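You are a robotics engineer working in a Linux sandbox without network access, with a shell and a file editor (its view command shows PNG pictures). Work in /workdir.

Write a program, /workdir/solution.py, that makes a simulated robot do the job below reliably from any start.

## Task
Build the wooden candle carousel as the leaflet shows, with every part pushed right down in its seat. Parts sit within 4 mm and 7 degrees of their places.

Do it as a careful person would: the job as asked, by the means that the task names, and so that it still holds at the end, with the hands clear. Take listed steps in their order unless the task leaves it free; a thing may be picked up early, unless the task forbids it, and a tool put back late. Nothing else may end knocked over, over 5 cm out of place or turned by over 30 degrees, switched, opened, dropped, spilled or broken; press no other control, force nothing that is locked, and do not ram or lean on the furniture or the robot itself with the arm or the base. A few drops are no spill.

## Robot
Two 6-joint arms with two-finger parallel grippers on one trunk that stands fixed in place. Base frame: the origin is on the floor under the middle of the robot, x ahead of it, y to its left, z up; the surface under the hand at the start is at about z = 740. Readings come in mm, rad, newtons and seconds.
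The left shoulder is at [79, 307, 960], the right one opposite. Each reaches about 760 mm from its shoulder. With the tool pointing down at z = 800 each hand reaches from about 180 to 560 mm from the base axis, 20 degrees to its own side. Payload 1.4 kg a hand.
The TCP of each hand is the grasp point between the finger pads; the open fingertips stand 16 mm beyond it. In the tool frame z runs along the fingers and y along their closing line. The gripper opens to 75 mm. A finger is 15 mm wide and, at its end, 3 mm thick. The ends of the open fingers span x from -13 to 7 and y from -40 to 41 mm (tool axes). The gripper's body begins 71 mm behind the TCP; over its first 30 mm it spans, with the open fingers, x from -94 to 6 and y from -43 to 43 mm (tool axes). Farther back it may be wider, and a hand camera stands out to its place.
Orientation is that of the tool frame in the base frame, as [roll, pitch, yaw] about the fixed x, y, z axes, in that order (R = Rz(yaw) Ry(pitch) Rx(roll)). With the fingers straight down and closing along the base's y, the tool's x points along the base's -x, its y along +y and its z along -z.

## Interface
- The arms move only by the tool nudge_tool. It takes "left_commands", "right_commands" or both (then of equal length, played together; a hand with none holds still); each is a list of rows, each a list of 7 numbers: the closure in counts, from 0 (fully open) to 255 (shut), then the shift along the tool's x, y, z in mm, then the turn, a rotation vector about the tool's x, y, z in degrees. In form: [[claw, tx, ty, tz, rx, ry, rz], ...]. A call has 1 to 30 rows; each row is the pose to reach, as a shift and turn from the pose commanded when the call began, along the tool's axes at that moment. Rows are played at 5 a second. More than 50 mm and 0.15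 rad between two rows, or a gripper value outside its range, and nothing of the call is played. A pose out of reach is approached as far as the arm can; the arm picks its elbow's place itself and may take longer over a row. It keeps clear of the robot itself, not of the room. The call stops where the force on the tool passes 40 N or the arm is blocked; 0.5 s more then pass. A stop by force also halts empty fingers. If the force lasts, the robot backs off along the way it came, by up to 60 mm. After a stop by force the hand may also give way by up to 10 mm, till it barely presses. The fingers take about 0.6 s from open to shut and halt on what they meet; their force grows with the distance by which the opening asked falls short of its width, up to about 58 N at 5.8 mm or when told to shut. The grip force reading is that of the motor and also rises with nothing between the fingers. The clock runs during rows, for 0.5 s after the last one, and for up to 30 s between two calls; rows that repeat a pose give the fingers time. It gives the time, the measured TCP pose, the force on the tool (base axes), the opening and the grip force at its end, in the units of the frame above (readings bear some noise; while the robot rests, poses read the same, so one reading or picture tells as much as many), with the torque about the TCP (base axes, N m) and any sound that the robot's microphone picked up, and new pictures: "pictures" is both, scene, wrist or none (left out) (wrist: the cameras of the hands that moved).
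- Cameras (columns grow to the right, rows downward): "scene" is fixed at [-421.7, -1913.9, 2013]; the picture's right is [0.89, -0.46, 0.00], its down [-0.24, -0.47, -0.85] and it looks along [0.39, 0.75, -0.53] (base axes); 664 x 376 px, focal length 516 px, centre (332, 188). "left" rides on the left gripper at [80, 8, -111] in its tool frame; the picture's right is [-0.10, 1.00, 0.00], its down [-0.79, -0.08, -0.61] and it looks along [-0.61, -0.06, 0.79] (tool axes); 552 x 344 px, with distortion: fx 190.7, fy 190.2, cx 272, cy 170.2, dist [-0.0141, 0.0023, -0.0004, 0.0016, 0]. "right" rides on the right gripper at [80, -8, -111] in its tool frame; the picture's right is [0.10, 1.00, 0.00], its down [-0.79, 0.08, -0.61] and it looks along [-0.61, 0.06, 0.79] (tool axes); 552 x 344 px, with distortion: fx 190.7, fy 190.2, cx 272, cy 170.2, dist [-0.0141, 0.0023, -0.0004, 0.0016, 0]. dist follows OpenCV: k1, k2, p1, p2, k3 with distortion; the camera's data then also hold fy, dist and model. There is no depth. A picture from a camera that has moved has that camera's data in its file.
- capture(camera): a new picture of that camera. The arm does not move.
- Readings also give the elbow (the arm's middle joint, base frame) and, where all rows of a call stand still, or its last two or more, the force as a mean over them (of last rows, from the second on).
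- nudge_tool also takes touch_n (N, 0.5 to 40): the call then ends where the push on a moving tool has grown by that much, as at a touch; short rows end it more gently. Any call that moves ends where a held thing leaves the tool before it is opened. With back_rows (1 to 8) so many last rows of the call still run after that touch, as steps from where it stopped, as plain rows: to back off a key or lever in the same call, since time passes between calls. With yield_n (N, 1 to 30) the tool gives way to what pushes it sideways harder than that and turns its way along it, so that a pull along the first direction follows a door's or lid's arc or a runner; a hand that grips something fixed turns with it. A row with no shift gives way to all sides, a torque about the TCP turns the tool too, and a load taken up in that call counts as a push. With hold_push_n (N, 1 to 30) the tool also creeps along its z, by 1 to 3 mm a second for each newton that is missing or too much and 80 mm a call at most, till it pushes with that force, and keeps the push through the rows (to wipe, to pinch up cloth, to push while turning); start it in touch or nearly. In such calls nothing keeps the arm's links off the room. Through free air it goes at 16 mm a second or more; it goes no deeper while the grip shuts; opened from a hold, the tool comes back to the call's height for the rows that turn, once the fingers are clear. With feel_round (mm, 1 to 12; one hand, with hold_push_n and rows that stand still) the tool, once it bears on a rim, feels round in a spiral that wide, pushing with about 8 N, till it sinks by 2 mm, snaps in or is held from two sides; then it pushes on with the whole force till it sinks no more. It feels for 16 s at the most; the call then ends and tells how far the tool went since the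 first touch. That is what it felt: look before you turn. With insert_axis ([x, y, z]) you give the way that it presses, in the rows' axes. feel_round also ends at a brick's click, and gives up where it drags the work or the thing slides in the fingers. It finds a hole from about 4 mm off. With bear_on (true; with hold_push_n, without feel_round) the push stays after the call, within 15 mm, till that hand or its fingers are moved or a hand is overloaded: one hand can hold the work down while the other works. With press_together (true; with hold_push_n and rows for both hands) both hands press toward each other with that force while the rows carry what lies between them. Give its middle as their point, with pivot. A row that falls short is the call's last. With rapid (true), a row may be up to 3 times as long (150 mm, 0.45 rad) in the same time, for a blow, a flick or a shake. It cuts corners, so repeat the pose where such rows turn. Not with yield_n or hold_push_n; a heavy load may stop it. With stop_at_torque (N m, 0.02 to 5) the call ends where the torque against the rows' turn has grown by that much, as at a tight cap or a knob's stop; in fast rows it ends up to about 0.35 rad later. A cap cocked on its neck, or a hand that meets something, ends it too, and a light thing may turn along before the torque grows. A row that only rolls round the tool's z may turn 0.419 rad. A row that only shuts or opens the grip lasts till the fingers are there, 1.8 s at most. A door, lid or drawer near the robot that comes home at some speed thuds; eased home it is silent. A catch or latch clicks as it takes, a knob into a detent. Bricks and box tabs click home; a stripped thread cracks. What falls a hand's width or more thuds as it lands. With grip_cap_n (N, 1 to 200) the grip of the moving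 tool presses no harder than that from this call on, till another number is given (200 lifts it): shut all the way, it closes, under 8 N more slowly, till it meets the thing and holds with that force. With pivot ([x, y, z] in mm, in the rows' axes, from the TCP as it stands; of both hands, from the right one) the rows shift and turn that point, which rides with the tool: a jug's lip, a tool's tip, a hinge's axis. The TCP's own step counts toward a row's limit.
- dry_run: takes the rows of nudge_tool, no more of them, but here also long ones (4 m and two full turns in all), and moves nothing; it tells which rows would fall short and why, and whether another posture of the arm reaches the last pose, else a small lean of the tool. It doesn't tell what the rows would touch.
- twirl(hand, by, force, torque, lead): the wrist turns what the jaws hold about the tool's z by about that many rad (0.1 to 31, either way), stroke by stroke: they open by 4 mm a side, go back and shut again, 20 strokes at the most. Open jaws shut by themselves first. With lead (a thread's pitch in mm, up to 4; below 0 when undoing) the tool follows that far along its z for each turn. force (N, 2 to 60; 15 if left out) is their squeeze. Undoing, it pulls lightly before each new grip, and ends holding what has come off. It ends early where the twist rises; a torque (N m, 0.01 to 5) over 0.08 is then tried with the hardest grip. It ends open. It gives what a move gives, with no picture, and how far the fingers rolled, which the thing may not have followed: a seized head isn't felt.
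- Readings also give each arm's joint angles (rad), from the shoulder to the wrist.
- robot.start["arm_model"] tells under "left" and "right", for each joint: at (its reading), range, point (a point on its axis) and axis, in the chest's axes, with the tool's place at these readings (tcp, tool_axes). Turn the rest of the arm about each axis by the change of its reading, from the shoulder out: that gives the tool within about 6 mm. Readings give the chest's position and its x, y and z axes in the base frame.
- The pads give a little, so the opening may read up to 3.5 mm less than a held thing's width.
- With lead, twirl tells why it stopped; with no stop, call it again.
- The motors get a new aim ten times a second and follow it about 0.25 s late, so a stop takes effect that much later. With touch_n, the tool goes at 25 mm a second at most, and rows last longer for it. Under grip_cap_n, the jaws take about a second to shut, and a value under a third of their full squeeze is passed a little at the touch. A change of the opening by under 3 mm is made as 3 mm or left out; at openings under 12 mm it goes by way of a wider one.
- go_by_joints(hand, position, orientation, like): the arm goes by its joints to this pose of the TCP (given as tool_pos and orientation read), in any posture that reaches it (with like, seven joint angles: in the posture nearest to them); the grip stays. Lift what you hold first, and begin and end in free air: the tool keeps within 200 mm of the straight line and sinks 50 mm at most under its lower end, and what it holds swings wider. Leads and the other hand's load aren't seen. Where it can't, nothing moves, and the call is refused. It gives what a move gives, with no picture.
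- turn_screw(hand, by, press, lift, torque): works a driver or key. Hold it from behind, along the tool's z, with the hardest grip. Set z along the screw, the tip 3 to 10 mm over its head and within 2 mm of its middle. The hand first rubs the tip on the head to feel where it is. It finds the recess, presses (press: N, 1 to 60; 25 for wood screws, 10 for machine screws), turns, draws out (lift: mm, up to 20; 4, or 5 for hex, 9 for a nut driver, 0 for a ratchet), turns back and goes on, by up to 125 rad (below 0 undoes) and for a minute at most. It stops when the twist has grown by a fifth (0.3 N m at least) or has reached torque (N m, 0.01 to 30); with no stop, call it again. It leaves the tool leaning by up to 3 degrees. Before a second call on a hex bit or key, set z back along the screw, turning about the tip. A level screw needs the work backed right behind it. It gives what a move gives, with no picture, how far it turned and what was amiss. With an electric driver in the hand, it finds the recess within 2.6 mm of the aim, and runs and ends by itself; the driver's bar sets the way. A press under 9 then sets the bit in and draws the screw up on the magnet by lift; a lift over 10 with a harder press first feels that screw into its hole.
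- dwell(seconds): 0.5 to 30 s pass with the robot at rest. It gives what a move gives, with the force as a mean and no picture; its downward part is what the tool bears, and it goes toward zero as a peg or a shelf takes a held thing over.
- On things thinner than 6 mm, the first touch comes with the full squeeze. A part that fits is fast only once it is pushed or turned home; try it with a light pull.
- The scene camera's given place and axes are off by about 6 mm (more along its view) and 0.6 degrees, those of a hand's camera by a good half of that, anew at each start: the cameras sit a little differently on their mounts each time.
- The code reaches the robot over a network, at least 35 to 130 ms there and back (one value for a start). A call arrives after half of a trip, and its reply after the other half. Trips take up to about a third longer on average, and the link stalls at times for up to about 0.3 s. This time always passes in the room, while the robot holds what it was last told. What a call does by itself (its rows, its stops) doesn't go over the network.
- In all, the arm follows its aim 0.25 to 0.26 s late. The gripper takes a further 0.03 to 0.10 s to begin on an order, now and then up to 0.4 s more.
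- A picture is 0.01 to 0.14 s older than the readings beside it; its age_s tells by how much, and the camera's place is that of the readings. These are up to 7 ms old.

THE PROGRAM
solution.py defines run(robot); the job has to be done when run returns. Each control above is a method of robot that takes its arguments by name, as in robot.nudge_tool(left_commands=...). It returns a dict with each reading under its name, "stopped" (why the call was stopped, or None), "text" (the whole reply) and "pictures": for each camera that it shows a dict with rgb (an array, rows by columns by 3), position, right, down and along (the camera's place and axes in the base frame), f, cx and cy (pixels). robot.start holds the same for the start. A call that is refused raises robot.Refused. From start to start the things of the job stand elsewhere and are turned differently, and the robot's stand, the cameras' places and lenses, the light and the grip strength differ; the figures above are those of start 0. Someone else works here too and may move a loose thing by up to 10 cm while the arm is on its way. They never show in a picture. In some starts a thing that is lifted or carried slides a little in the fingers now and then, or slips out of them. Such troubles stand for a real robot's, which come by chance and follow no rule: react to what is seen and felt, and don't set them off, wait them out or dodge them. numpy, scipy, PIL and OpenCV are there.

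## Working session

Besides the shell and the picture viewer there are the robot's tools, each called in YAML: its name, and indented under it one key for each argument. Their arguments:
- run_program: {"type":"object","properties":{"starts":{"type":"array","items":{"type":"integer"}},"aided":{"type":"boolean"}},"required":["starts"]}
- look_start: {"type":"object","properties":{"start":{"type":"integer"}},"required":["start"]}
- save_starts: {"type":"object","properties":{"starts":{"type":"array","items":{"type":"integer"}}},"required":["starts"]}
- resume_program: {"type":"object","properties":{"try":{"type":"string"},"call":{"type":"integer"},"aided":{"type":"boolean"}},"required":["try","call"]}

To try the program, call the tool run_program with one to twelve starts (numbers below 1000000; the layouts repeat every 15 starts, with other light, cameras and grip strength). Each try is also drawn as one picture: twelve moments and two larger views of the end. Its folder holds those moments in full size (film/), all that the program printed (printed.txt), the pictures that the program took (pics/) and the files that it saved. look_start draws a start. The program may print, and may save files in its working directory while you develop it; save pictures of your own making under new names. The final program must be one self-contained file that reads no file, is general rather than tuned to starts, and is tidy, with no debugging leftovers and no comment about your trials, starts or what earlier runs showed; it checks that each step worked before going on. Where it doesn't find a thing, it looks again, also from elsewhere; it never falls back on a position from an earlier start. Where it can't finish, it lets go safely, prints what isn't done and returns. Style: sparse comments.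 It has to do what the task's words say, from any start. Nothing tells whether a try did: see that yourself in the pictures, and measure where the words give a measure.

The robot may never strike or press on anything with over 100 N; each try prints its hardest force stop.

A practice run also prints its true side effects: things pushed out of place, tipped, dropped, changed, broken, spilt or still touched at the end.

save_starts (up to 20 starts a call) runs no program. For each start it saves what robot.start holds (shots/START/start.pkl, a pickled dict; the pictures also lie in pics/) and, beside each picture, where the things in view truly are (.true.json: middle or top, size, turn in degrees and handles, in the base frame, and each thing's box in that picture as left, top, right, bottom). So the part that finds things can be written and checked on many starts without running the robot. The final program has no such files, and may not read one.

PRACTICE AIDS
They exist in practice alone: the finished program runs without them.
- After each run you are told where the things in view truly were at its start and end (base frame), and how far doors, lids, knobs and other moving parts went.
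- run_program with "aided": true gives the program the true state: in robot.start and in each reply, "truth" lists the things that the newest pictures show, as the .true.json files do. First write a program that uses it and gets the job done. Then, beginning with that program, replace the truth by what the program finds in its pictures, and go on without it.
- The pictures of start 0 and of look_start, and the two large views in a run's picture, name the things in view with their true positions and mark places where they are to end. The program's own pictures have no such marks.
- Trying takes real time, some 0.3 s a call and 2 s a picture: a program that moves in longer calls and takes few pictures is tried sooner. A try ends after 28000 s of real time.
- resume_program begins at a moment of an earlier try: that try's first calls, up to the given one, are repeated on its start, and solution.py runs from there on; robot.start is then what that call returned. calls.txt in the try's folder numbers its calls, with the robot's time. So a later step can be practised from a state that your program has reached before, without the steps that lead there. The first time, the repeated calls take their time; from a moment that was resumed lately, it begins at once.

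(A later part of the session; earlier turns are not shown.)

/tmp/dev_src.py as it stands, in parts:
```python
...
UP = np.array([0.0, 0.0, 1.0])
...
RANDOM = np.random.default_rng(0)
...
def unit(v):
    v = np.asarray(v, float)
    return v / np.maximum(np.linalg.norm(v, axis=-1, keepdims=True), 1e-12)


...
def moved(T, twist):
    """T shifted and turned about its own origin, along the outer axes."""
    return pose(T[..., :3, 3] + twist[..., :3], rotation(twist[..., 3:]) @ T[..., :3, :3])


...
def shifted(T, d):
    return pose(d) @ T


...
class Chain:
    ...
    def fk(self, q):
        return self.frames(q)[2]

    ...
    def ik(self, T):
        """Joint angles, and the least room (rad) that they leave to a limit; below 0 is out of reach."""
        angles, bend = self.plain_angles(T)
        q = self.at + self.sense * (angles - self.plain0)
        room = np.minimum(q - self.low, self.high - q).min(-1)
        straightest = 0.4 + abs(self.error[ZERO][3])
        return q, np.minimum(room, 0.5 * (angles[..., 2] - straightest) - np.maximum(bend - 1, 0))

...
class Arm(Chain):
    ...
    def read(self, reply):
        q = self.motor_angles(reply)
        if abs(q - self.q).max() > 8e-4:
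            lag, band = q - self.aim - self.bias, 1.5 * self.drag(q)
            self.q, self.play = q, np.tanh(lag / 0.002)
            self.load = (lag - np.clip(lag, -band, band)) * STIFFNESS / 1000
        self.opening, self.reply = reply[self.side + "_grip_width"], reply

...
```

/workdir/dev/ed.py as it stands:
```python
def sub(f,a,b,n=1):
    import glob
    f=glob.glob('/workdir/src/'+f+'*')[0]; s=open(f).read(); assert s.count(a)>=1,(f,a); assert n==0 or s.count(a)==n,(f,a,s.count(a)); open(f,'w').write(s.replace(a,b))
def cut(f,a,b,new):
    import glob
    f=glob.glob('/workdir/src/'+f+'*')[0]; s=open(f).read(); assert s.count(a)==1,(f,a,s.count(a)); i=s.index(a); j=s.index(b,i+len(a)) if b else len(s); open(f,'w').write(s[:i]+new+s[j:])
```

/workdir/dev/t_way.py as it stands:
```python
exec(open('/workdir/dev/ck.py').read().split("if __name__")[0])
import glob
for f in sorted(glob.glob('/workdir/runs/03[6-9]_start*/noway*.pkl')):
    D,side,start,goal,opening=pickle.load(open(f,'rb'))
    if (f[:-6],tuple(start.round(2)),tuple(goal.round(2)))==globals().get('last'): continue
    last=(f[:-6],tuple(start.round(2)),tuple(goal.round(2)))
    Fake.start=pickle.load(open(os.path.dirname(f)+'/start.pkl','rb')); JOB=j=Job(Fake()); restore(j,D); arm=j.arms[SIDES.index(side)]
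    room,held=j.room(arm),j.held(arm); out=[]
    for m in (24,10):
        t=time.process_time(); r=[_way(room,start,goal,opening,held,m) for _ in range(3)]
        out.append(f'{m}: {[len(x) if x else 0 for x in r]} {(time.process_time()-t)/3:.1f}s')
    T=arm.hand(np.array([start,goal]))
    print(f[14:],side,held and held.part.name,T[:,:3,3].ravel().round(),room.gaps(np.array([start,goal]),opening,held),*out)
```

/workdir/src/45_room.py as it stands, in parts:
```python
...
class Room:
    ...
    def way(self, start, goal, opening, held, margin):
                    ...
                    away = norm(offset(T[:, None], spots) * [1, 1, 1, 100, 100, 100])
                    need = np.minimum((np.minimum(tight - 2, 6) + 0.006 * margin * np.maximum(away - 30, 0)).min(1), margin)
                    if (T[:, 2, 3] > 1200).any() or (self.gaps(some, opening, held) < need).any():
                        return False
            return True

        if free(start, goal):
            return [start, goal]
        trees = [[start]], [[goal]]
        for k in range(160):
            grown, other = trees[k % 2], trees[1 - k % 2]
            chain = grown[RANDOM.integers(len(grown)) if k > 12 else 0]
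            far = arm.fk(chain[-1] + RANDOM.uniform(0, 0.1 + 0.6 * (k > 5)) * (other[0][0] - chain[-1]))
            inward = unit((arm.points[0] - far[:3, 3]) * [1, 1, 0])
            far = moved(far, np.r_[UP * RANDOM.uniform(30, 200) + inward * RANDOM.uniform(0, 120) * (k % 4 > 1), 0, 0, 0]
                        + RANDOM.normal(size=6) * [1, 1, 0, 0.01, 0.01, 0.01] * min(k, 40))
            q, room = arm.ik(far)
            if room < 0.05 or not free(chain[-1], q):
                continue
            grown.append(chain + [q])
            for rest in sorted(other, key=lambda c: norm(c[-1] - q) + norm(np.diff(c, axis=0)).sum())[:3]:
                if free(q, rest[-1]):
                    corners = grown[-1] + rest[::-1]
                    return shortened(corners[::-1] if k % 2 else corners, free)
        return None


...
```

```bash
cd /workdir; export OMP_NUM_THREADS=1 OPENBLAS_NUM_THREADS=1; python3 - <<'E'
exec(open('/workdir/dev/ed.py').read())
cut('45',"        trees = [[start]], [[goal]]","            if room < 0.05",'''        trees = [[start]], [[goal]]
        for k in range(700):
            grown, other = trees[k % 2], trees[1 - k % 2]
            chain = grown[RANDOM.integers(len(grown)) if k > 12 else 0]
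            if k < 30 or k % 6 < 2:
                far = arm.fk(chain[-1] + RANDOM.uniform(0, 0.1 + 0.6 * (k > 5)) * (other[0][0] - chain[-1]))
                inward = unit((arm.points[0] - far[:3, 3]) * [1, 1, 0]) * RANDOM.uniform(0, 120) * (k % 4 > 1)
                far = moved(shifted(far, UP * RANDOM.uniform(30, 200) + inward), RANDOM.normal(size=6) * [1, 1, 0, 0.01, 0.01, 0.01] * min(k, 40))
            else:
                far = moved(arm.fk(chain[-1]), RANDOM.uniform(0.2, 1) * RANDOM.normal([0, 0, 30, 0, 0, 0], [90] * 3 + [0.3] * 3))
            q, room = arm.ik(far)
''')
E
python3 dev/t_way.py | cut -c1-200
```

```text
036_start12/noway1.pkl left None [ 276.  508. 1036.  206. -158. 1007.] [30.   3.5] 24: [3, 4, 3] 1.4s 10: [4, 3, 4] 0.2s
036_start12/noway3.pkl left None [ 275.  509. 1044.  196. -164. 1037.] [30.  29.3] 24: [4, 4, 0] 2.1s 10: [3, 3, 3] 0.8s
036_start12/noway4.pkl left None [ 196. -164. 1039.  277.  508. 1037.] [26.6 30. ] 24: [0, 4, 0] 3.0s 10: [3, 4, 3] 1.0s
036_start13/noway1.pkl left None [ 279.  508. 1036.  219.  -66.  989.] [30. -7.] 24: [3, 3, 6] 0.3s 10: [3, 3, 3] 0.2s
036_start13/noway3.pkl left None [ 279.  508. 1036.  235.  -89. 1077.] [30.  20.8] 24: [0, 0, 0] 3.9s 10: [4, 4, 0] 2.3s
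036_start13/noway5.pkl left None [ 279.  508. 1036.  228.  -66. 1025.] [30.  25.7] 24: [3, 3, 4] 1.1s 10: [3, 4, 5] 0.8s
036_start13/noway7.pkl left None [ 279.  508. 1036.  219.  -58. 1010.] [30.  25.5] 24: [3, 4, 4] 1.3s 10: [4, 3, 5] 0.3s
036_start5/noway1.pkl left None [ 282.  518. 1038.  208. -105. 1097.] [30.  22.9] 24: [4, 3, 4] 0.2s 10: [3, 4, 4] 0.2s
036_start8/noway1.pkl left None [ 286.  516. 1040.  216.  -43.  985.] [30. 19.] 24: [4, 4, 4] 1.3s 10: [3, 3, 4] 1.1s
037_start0/noway1.pkl right None [ 329. -173.  983.  287. -513. 1039.] [21.7 30. ] 24: [3, 3, 3] 0.1s 10: [2, 2, 2] 0.0s
037_start1/noway1.pkl left None [ 281.  507. 1040.  209. -141. 1035.] [30.  27.6] 24: [3, 5, 4] 0.8s 10: [4, 3, 3] 0.2s
037_start12/noway1.pkl left None [ 376. -139.  837.  277.  507. 1036.] [ 7.7 30. ] 24: [5, 4, 4] 0.3s 10: [4, 4, 3] 0.3s
037_start3/noway1.pkl right vane [ 623. -116.  797.  264.  -29.  873.] [14.1 20.8] 24: [4, 5, 4] 1.1s 10: [5, 5, 5] 0.5s
037_start6/noway1.pkl left vane [313. -29. 785. 337. 392. 903.] [22.  25.5] 24: [4, 4, 3] 0.2s 10: [4, 3, 4] 0.3s
038_start20/noway1.pkl right None [ 303. -251.  830.  300. -518. 1044.] [ 8.2 30. ] 24: [3, 3, 3] 0.4s 10: [3, 3, 3] 0.2s
038_start27/noway1.pkl right None [ 265. -277.  930.  501. -252.  799.] [30.  11.3] 24: [4, 5, 4] 1.8s 10: [4, 4, 4] 0.8s
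038_start27/noway10.pkl right None [ 265. -277.  930.  505. -254.  798.] [30.   8.8] 24: [5, 4, 3] 1.9s 10: [4, 4, 3] 0.9s
038_start27/noway13.pkl right None [ 265. -277.  930.  501. -252.  799.] [30.  11.3] 24: [3, 5, 4] 2.6s 10: [5, 4, 4] 0.7s
038_start27/noway14.pkl right vane [ 507. -266.  801.  221. -575.  864.] [16.4 21.7] 24: [5, 4, 4] 1.2s 10: [4, 5, 4] 0.4s
038_start27/noway16.pkl right vane [ 507. -266.  801.  495. -308.  883.] [16.4 30. ] 24: [4, 4, 4] 1.7s 10: [4, 4, 4] 0.5s
038_start27/noway2.pkl right None [ 265. -277.  930.  501. -252.  799.] [30.  11.3] 24: [4, 3, 3] 1.5s 10: [3, 5, 4] 0.6s
038_start27/noway3.pkl right None [ 265. -277.  930.  505. -254.  798.] [30.   8.8] 24: [4, 4, 3] 1.9s 10: [4, 4, 4] 0.4s
038_start27/noway5.pkl right None [ 265. -277.  930.  501. -252.  799.] [30.  11.3] 24: [4, 3, 0] 3.0s 10: [4, 4, 4] 0.6s
038_start27/noway7.pkl right None [ 265. -277.  930.  505. -254.  798.] [30.   8.8] 24: [5, 0, 3] 2.2s 10: [4, 4, 4] 1.1s
038_start28/noway1.pkl left None [ 276.  505. 1037.  227. -124. 1073.] [30.  25.4] 24: [3, 4, 5] 0.5s 10: [3, 3, 4] 0.3s
038_start28/noway3.pkl left None [ 276.  505. 1037.  233.  -99. 1032.] [30.  20.8] 24: [4, 4, 4] 1.2s 10: [4, 4, 4] 0.4s
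038_start28/noway4.pkl left None [ 234.  -94. 1034.  277.  507. 1037.] [18.7 30. ] 24: [0, 4, 0] 2.4s 10: [3, 4, 4] 1.0s
038_start28/noway6.pkl left None [ 276.  510. 1041.  223. -113. 1064.] [30.  29.8] 24: [3, 3, 3] 0.9s 10: [3, 4, 3] 0.9s
```

```bash
cd /workdir && wc -l src/*.py && cat src/64_move.py
```

```text
    96 src/00_head.py
   181 src/05_shape.py
   126 src/10_arm.py
   178 src/12_motion.py
    96 src/15_parts.py
   142 src/20_view.py
    99 src/30_calib.py
   133 src/35_fit.py
   171 src/40_world.py
   158 src/45_room.py
   189 src/50_grasps.py
   149 src/55_plan.py
    30 src/60_survey.py
   249 src/62_find.py
   121 src/64_move.py
   233 src/66_look.py
   222 src/70_handle.py
   260 src/75_seat.py
   225 src/80_job.py
  3058 total


# ---------------------------------------------------------------- moving about

VANTAGES = (55, 45), (20, 65), (80, 15), (0, 45), (45, 0), (15, 15), (0, 0)


class Trouble(Exception):
    """Something isn't as planned, and the step has to be planned anew."""


class Mover:
    """Moves one arm at a time between the things."""

    def __init__(self, arms, world):
        self.arms, self.world = arms, world

    def held(self, arm):
        return next((t for t in self.world.things if t.holder is arm), None)

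    def has_lost(self, arm):
        thing = self.held(arm)
        return thing is not None and arm.opening < max(0.5 * thing.width - 1, 1)

    def rooms(self, but=()):
        return [Room(self.world, arm, but) for arm in self.arms]

    def room(self, arm):
        return Room(self.world, arm, spacing=5, postures=[arm.other.q])

    def go(self, arm, q):
        room, held = self.room(arm), self.held(arm)
        if room.gaps(q[None], arm.opening, held)[0] < -2:
            raise Trouble("something is in the way")
        way = room.way(arm.q, q, arm.opening, held, 24) or room.way(arm.q, q, arm.opening, held, 10)
        if way is None:
            raise Trouble("no free way")
        arm.move(arm.path(way, 32))

    def park(self, arm):
        if not is_parked(arm):
            self.go(arm, parked(arm))

    def travel(self, arm, T):
        q, slack = arm.solve(T, 2)
        if slack < 0.003:
            raise Trouble("out of reach")
        try:
            self.park(arm.other)
        except Trouble:
            self.park(arm)
            self.park(arm.other)
        self.go(arm, q)

    def vantage(self, arm, T, opening):
        """A free pose behind and above T."""
        poses = np.array([[shifted(T @ pose([0, 0, -back * t]), UP * up * t) for t in (1, 0.6, 0.3)] for back, up in VANTAGES])
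        Q, slack = arm.solve(poses)
        room, held = Room(self.world, arm, spacing=5), self.held(arm)
        gaps = np.minimum(room.gaps(Q[:, 0], arm.opening, held), 8 + room.gaps(Q.reshape(-1, 6), opening, held).reshape(-1, 3).min(1))
        return poses[np.argmax(np.minimum(gaps, 15) - 99 * (slack[:, :1] < [0.01, 0.05]).sum(1)), 0]

    def viewpoint(self, arm, point, bearing, floor):
        """A free pose, no lower than floor, from which the hand's camera sees the point past the fingers."""
        n = 8000
        heading = np.arctan2(*(point - arm.points[0])[1::-1]) + bearing + RANDOM.normal(0, 0.3, n)
        slope, distance = RANDOM.uniform(0.5, 1.4, n), RANDOM.uniform(170, 480, n)
        T = (aimed(heading + RANDOM.normal(0, 0.35, n), RANDOM.uniform(-0.4, 1.1, n))
             @ turn(EX, RANDOM.normal(0, 0.3, n)) @ turn(UP, RANDOM.normal(0, 0.4, n)))
        ray = np.c_[np.cos(heading) * np.cos(slope), np.sin(heading) * np.cos(slope), -np.sin(slope)]
        T[:, :3, 3] = point - ray * distance[:, None] - T[:, :3, :3] @ arm.mount()[:3, 3]
        x, y, z = apply(inv(T @ arm.mount()), point).T
        Q, slack = arm.solve(T)
        good = (abs(x) < 0.7 * z) & (abs(y + 0.38 * z) < 0.14 * z) & (slack > 0.12) & (T[:, 2, 3] > floor) & (T[:, 2, 3] < 1150)
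        k = cheapest(np.where(good, distance / 100 + 2 * abs(slope - 1), np.inf), 40, 0.1)
        k = k[Room(self.world, arm, spacing=5).gaps(Q[k], arm.opening, self.held(arm)) > 20] if len(k) else k
        return T[k[0]] if len(k) else None

    def post_lookout(self, worker, poses, sights, screens):
        """Brings the other hand's camera to where it sees these points from the side, while the worker is in these poses."""
        arm, point, n = worker.other, sights.mean(0), 12000
        heading = np.arctan2(*(point - arm.points[0])[1::-1]) + RANDOM.uniform(-1.3, 1.3, n)
        slope, distance = RANDOM.uniform(0.2, 1, n), RANDOM.uniform(170, 480, n)
        rays = aimed(heading, np.pi / 2 - slope)
        in_picture = turn(EY, RANDOM.normal(0, 0.3, n)) @ turn(EX, RANDOM.uniform(-0.62, -0.2, n))
        T = pose(point - rays[:, :3, 2] * distance[:, None]) @ rays @ turn(UP, RANDOM.normal(np.pi / 2, 0.7, n)) @ in_picture
        x, y, z = np.moveaxis(apply(inv(T), sights), -1, 0)
        across = unit((point - (poses[0] @ worker.mount())[:3, 3]) * [1, 1, 0])
        cost = distance / 70 + 2 * abs(slope - 0.6) + 5 * (np.c_[np.cos(heading), np.sin(heading)] @ across[:2]) ** 2
        cost += 4 * ((abs(x) > 1.1 * z) | (y < -0.8 * z) | (y > -0.1 * z)).mean(1)
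        eyes, T = T[:, :3, 3], T @ inv(arm.mount())
        Q, slack = arm.ik(T)
        cost += penalty(slack, 0.1, 0.2) + np.where((T[:, 2, 3] < 1170) & (T[:, 0, 3] > 190), 0, np.inf)
        room, free = Room(self.world, arm, spacing=5, postures=[worker.q, *worker.solve(poses)[0]]), []
        for k in np.array_split(cheapest(cost, 4000, 0.8), 10):
            if len(free) < 30 and len(k):
                k = k[room.links(Q[k]) > 15]
                Q[k], slack = arm.solve(T[k])
                cost[k] += penalty(room.gaps(Q[k], arm.opening), 15, 28) + penalty(slack, 0.05, 0.1)
                free += list(k[np.isfinite(cost[k])])
        screens = screens + hand_bodies(poses[0], worker.opening)
        free = sorted(sorted(free, key=cost.take)[:50], key=lambda k: cost[k] + 8 * hides(screens, eyes[k], sights, 2).mean())
        #D note("  lookout", np.isfinite(cost).sum(), len(free), *[f"c{cost[k]:.1f} hid {hides(screens, eyes[k], sights, 2).mean():.1f} d{distance[k]:.0f} el{slope[k] / DEG:.0f} az{wrap(heading[k] - np.arctan2(*across[1::-1])) / DEG:.0f}" for k in free[:1]])
        for k in free[:4]:
            with contextlib.suppress(Trouble):
                return self.go(arm, Q[k])

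    def get_clear(self, arm):
        """Draws what the hand holds out of any seat, then moves the hand a little, the way that leaves it most room."""
        room, held = self.room(arm), self.held(arm)
        if held:
            Q, slack = arm.solve(shifted(arm.place, np.outer(np.arange(0, 180, 6), UP)), 2)
            free = (room.load(held.part, arm.hand(Q) @ held.local) > 0.5).argmax()
            if free and slack[:free + 1].min() > 0:
                arm.move(list(Q[1:free + 1]))
        if room.gaps(arm.q[None], arm.opening, held)[0] < (5 if held else 12):
            back = -arm.place[:3, 2]
            ways = [arm.solve(shifted(arm.place, np.outer([4, 10, 20, 35], d))) for d in (UP, unit(UP + back), back)]
            merit = [room.gaps(Q, arm.opening, held).clip(max=12).sum() - 999 * (slack.min() < 0.01) for Q, slack in ways]
            if max(merit) > -500:
                arm.move(list(ways[np.argmax(merit)][0]))
```

```bash
cd /workdir && cat src/75_seat.py
```

```text
# ---------------------------------------------------------------- seating

TRIES = 1.2 * np.array([(0, 0), (0, 0), (-1, 0), (1, 0), (0, 1), (0, -1), (-2, 0), (2, 0)])


def towards(A, B, count):
    return list(moved(A, np.linspace(0, 1, count + 1)[1:, None] * offset(B, A)))


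class Unfit(Trouble):
    """The thing can't be seated as it lies in the hand."""


class Fitting:
    """Brings the thing in one hand into a seat, while the other hand's camera watches from the side."""

    def __init__(self, job, thing, step, seat):
        self.job, self.world, self.thing, self.arm, self.step, self.seat = job, job.world, thing, thing.holder, step, seat
        self.holder, = job.mounted(step.holder)
        self.tip = TIPS.get(thing.part, ORIGIN)

    def goal(self, above=0.0):
        return shifted(self.holder.place @ self.seat, UP * above)

    def tool(self, place):
        return place @ inv(self.thing.local)

    def post_lookout(self, place):
        poses = self.tool(np.array([place, self.goal(), self.goal(self.step.lift)]))
        sights = apply(self.goal(4), (self.step.mouths[:, None] + 7 * ring(1, 1)).reshape(-1, 3))
        screens = [t.body for t in self.world.things if t.seat is not None]
        self.job.post_lookout(self.arm, np.r_[poses, poses[1:2] @ BACK], sights, screens)
        self.watch()

    def look(self):
        views = [arm.view() for arm in (self.arm.other, self.arm) if arm is self.arm or not is_parked(arm)]
        guides = [t for part in self.step.guides for t in self.job.mounted(part) if t is not self.thing]
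        return self.job.see(views, [self.thing, *guides])

    def watch(self):
        if self.job.has_lost(self.arm):
            raise Trouble("the thing has left the hand")
        scores = self.look()
        if scores.get(self.thing, 1) < 0.15 or scores.get(self.holder, 1) < self.holder.least:
            raise Trouble("the thing or its holder isn't where it should be")

    def ease_and_watch(self):
        self.arm.relax()
        self.world.loosen(self.thing, 0.4 * IN_HAND, sway(self.thing)[1])
        for pillar in self.job.mounted(PILLAR) * (self.thing.part is CROSSBAR):
            self.world.loosen(pillar, 0.3 * sway(pillar)[0])
        self.watch()

    def press(self, places, forces):
        """Leads the thing through these places, pushing with these forces."""
        places, forces = np.array([*places, places[-1]]), np.array([*forces, forces[-1]])
        Q, slack = self.arm.solve(self.tool(places), 2)
        if slack.min() < 0:
            raise Trouble("out of reach")
        self.arm.follow(Q, (apply(places, self.tip), forces))

    def tried_off(self, k):
        side = unit(self.arm.place[:3, 1] * [1, 1, 0])
        return TRIES[k] @ [np.cross(side, UP), side]

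    def line_up(self, point, mouth):
        """Holds a point of the thing just over a mouth, which is a pose that each look corrects."""
        arm, thing = self.arm, self.thing
        for look in range(4):
            T, before = shifted(mouth(), UP * 5) @ pose(-point), apply(thing.place, point)
            if not look or norm(offset(T, thing.place) * [0.005, 0.005, 0.003, 1, 1, 1]) > 0.045:
                arm.move(arm.line(self.tool(T), 8))
            arm.home_in(apply(thing.local, point), mouth()[:3, 3], 4, 0.4)
            #D self.where("   homed", mouth() @ pose(-point), point)
            if look == 3 or look and norm((apply(thing.place, point) - before) * [1, 1, 0.3]) < 2:
                return
            self.watch()
            #D self.where("   seen", mouth() @ pose(-point), point)

    def has_entered(self, point, mouth):
        """Looks whether a point of the thing has sunk into a mouth. If not, lifts it again."""
        self.ease_and_watch()
        #D self.where("   entered?", mouth() @ pose(-point), point)
        sunk_by = mouth()[:3, 3] - apply(self.thing.place, point)
        if sunk_by[2] > 3 and norm(sunk_by[:2]) < 8:
            return True
        self.arm.move(self.arm.line(shifted(self.arm.place, UP * max(6 + sunk_by[2], 3)), 4))
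        return False

    def slip_in(self):
        """Leans a peg so that its edge dips into the hole, slides it to the wall and stands it up."""
        arm, thing, (angle, lead, push) = self.arm, self.thing, PEGS[self.thing.part]

        def leaning(way, shift, by):
            return moved(self.goal(self.step.depth), np.r_[shift, np.cross(UP, way) * by])

        side = unit(self.tool(self.goal())[:3, 1] * [1, 1, 0])
        T = self.tool(np.array([leaning(s * side, UP * z - s * side * lead, angle) for s in (1, -1) for z in (5, -2)]))
        Q, slack = arm.solve(T)
        room = Room(self.world, arm)
        merit = np.min([room.fingers(T, arm.opening) + 4, room.body(T), room.links(Q), 100 * slack], 0).reshape(2, 2).min(1)
        way = side * (1, -1)[merit.argmax()]
        angle *= 0.6 if merit.max() < 3 else 1
        self.post_lookout(leaning(way, UP * 5, angle))
        for k in range(len(TRIES)):
            self.line_up(ORIGIN, lambda: leaning(way, self.tried_off(k) - way * lead, angle))
            level = self.goal(self.step.depth)[2, 3]
            if arm.feel_down(thing.local[:3, 3], level - np.array([1, 3, 5])):
                off = self.tried_off(k) + UP * np.clip(thing.place[2, 3] - level, -3, 1)
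                touching, dipped, upright, inside = (leaning(way, off + shift, by) for shift, by in (
                    (-way * lead, angle), (0.5 * way - 0.5 * UP, angle), (-2.5 * UP, 0), (-6.5 * UP, 0)))
                #D self.where("   touch", leaning(way, -way * lead, angle))
                self.press(towards(touching, dipped, 4), [0.18 * j * way - UP * push for j in range(1, 5)])
                #D self.where("   slid", leaning(way, ORIGIN, angle))
                self.press(towards(dipped, upright, 6) + towards(upright, inside, 2),
                           [0.12 * max(5 - j, 0) * way - UP * push for j in range(8)])
            if self.has_entered(ORIGIN, lambda: self.goal(self.step.depth)):
                return
        raise Trouble("the hole wasn't found")

    def peck(self, point, mouth):
        """Lowers a point of the thing into a mouth; where it doesn't sink, tries round about."""
        arm, thing = self.arm, self.thing
        for k in range(len(TRIES)):
            self.line_up(point, lambda: shifted(mouth(), self.tried_off(k)))
            level = mouth()[2, 3]
            for depth in (3, 7):
                arm.lower(apply(thing.local, point), level - depth, 3)
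                #D self.where("   sunk", mouth() @ pose(-point), point)
            if -4.5 < apply(thing.place, point)[2] - level < -1.8:
                self.press([shifted(thing.place, -UP * 2.5)], [-UP * 2.5])
                #D self.where("   pushed", mouth() @ pose(-point), point)
            if self.has_entered(point, mouth):
                return
        raise Trouble("the hole wasn't found")

    def span_pillars(self):
        """Brings the crossbar, which is on the spindle, over the peg near the hand and then over the far one."""
        end = np.sign(inv(self.thing.local)[0, 3])
        pillars = sorted(self.job.mounted(PILLAR), key=lambda t: norm(t.middle - apply(self.thing.place, 78 * end * EX)))

        def on_peg(k):
            tip = apply(pillars[k].place, UP * 151)
            along = unit((tip - pillars[1 - k].place[:3, 3]) * [1, 1, 0]) * end * (-1) ** k
            return pose(tip, np.array([along, np.cross(UP, along), UP]).T) @ turn(EY, end * 11 / 156)

        self.peck(78 * end * EX, lambda: on_peg(0))
        self.peck(-78 * end * EX, lambda: on_peg(1))

    def enter(self):
        part = self.thing.part
        if part in PEGS:
            self.slip_in()
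        else:
            self.post_lookout(self.goal(self.step.depth + 5))
            if part is VANE:
                self.peck(self.tip, self.goal)
            else:
                spindle, = self.job.mounted(SPINDLE)
                self.peck(ORIGIN, lambda: pose(apply(spindle.place, UP * 189), self.goal()[:3, :3]))
        if part is CROSSBAR:
            self.span_pillars()
        if part in PEGS or part is VANE:
            self.world.loosen(self.holder, [0, 0, 0, 0, 0, 0.1 * (self.holder.part in WHEELS)])
            self.world.pin(self.thing, self.holder, self.seat, [0.7, 0.7, 999, 99, 99, 99])

    def push_home(self):
        """Brings a thing that has entered its seat right down."""
        arm, thing, step = self.arm, self.thing, self.step
        if thing.place[2, 3] > self.goal(30)[2, 3]:
            arm.move(arm.line(self.tool(self.goal(6)), 8))
        for k in range(3):
            down = self.goal(-1.5)
            count = int(abs(thing.place[2, 3] - down[2, 3]) / 4) + 1
            rock = [moved(down, np.r_[0, 0, 0, 0.025 * k * d]) for d in (EX, EY, -EX, -EY)] * bool(k)
            with contextlib.suppress(Stopped):
                self.press(towards(thing.place, down, count) + rock + [down] * 2,
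                           [-UP * (1.5 + k)] * count + [-UP * step.push * (1 + 0.4 * k)] * (2 + len(rock)))
            #D self.where("   pressed", self.goal())
            self.ease_and_watch()
            #D self.where("   eased", self.goal())
            proud = thing.place[2, 3] - self.goal()[2, 3]
            if proud < 2 + 0.3 * k:
                return
        if proud > step.depth - 3:
            raise Trouble("it didn't go in")

    def release(self):
        """Lets go and sees whether the thing sits right."""
        job, world, thing = self.job, self.world, self.thing
        world.hand_over(thing, self.holder)
        world.loosen(thing, [0.7, 0.7, 1, 0.02, 0.02, 0.03 * bool(thing.part.turns)])
        thing.seat = min(job.free_seats(self.step), key=lambda k: norm((self.step.seats[k] - self.seat)[:3, 3]))
        thing.releases += 1
        job.let_go(self.arm, opening_for(thing.width))
        if self.look().get(thing, 1) < 0.3 and job.look_for(thing, []) and thing.seat is None:
            raise Trouble("it has left its seat")
        #D self.where("  released", self.goal())
        if not sits_in(thing, self.goal(), 2 + 0.5 * thing.releases):
            thing.seat = None
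            raise Trouble("it doesn't sit right")
        play = 0.4 + 0.6 * np.array(SWAY.get(thing.part, [0] * 6)[:3])
        world.pin(thing, self.holder, self.seat, np.r_[play, 0.02, 0.02, 0.05 if thing.part is VANE else 99])


def sits_in(thing, seat, slack):
    """Whether the thing stands in this seat, and is proud of it by no more than slack."""
    L = inv(seat) @ thing.place
    twisted = L[0, 0] < 0.97 if thing.part is VANE else abs(L[0, 0]) < 0.99 and thing.part is CROSSBAR
    return norm(L[:2, 3]) < (9 if seat[2, 3] > TABLE + 100 else 6) and -10 < L[2, 3] < slack and L[2, 2] > 0.985 and not twisted


class Fitter(Handler):
    """Knows the seats, and which of them are taken."""

    def mounted(self, part):
        return [t for t in self.world.all(part) if t.seat is not None or part is BASE]

    def free_seats(self, step):
        return [k for k in range(len(step.seats)) if all(t.seat != k for t in self.mounted(step.part))]

    def open_seats(self, step):
        """All ways in which a part could sit in a free seat, in its holder's frame, and their costs. Far seats come first."""
        holder, = self.mounted(step.holder)
        free = np.array([step.seats[k] for k in self.free_seats(step)])
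        near = -(holder.place @ free)[:, 0, 3] * (step.holder is BASE)
        return (free[:, None] @ step.turns).reshape(-1, 4, 4), np.repeat((near - near.min()) / 12, len(step.turns))

    def entered_seat(self, thing, step):
        """The free seat that the thing has entered, if any."""
        holder, = self.mounted(step.holder)
        for k in self.free_seats(step):
            if sits_in(thing, holder.place @ step.seats[k], {CROSSBAR: 16.6}.get(step.part, step.depth) - 3):
                turns = step.seats[k] @ step.turns
                return turns[np.argmax((holder.place @ turns)[:, :3, 0] @ thing.place[:3, 0])]

    def seat(self, thing, step):
        """Brings the thing in a hand to the seat that suits its grip best, pushes it home and lets go."""
        arm, (holder,) = thing.holder, self.mounted(step.holder)
        seat = self.entered_seat(thing, step)
        if seat is None:
            self.get_clear(arm)
            seats, cost = self.open_seats(step)
            cost = cost + self.goal_costs(arm, thing, holder.place @ seats, step)
            if not np.isfinite(cost).any():
                raise Unfit
            fitting = Fitting(self, thing, step, seats[cost.argmin()])
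            #D note("seat", thing.part.name, fitting.goal()[:3, 3], round(cost.min(), 1))
            self.approach(arm, fitting.tool(fitting.goal(step.lift)), fitting.goal()[:3, 3])
            if self.goal_costs(arm, thing, fitting.goal()[None], step, 0.02)[0] == np.inf:
                raise Trouble("the seat doesn't suit the grip any more")
            self.travel(arm, fitting.tool(fitting.goal(step.lift)))
            fitting.enter()
        else:
            fitting = Fitting(self, thing, step, seat)
            #D note("seat", thing.part.name, fitting.goal()[:3, 3], "engaged")
            fitting.post_lookout(thing.place)
        fitting.push_home()
        fitting.release()
```

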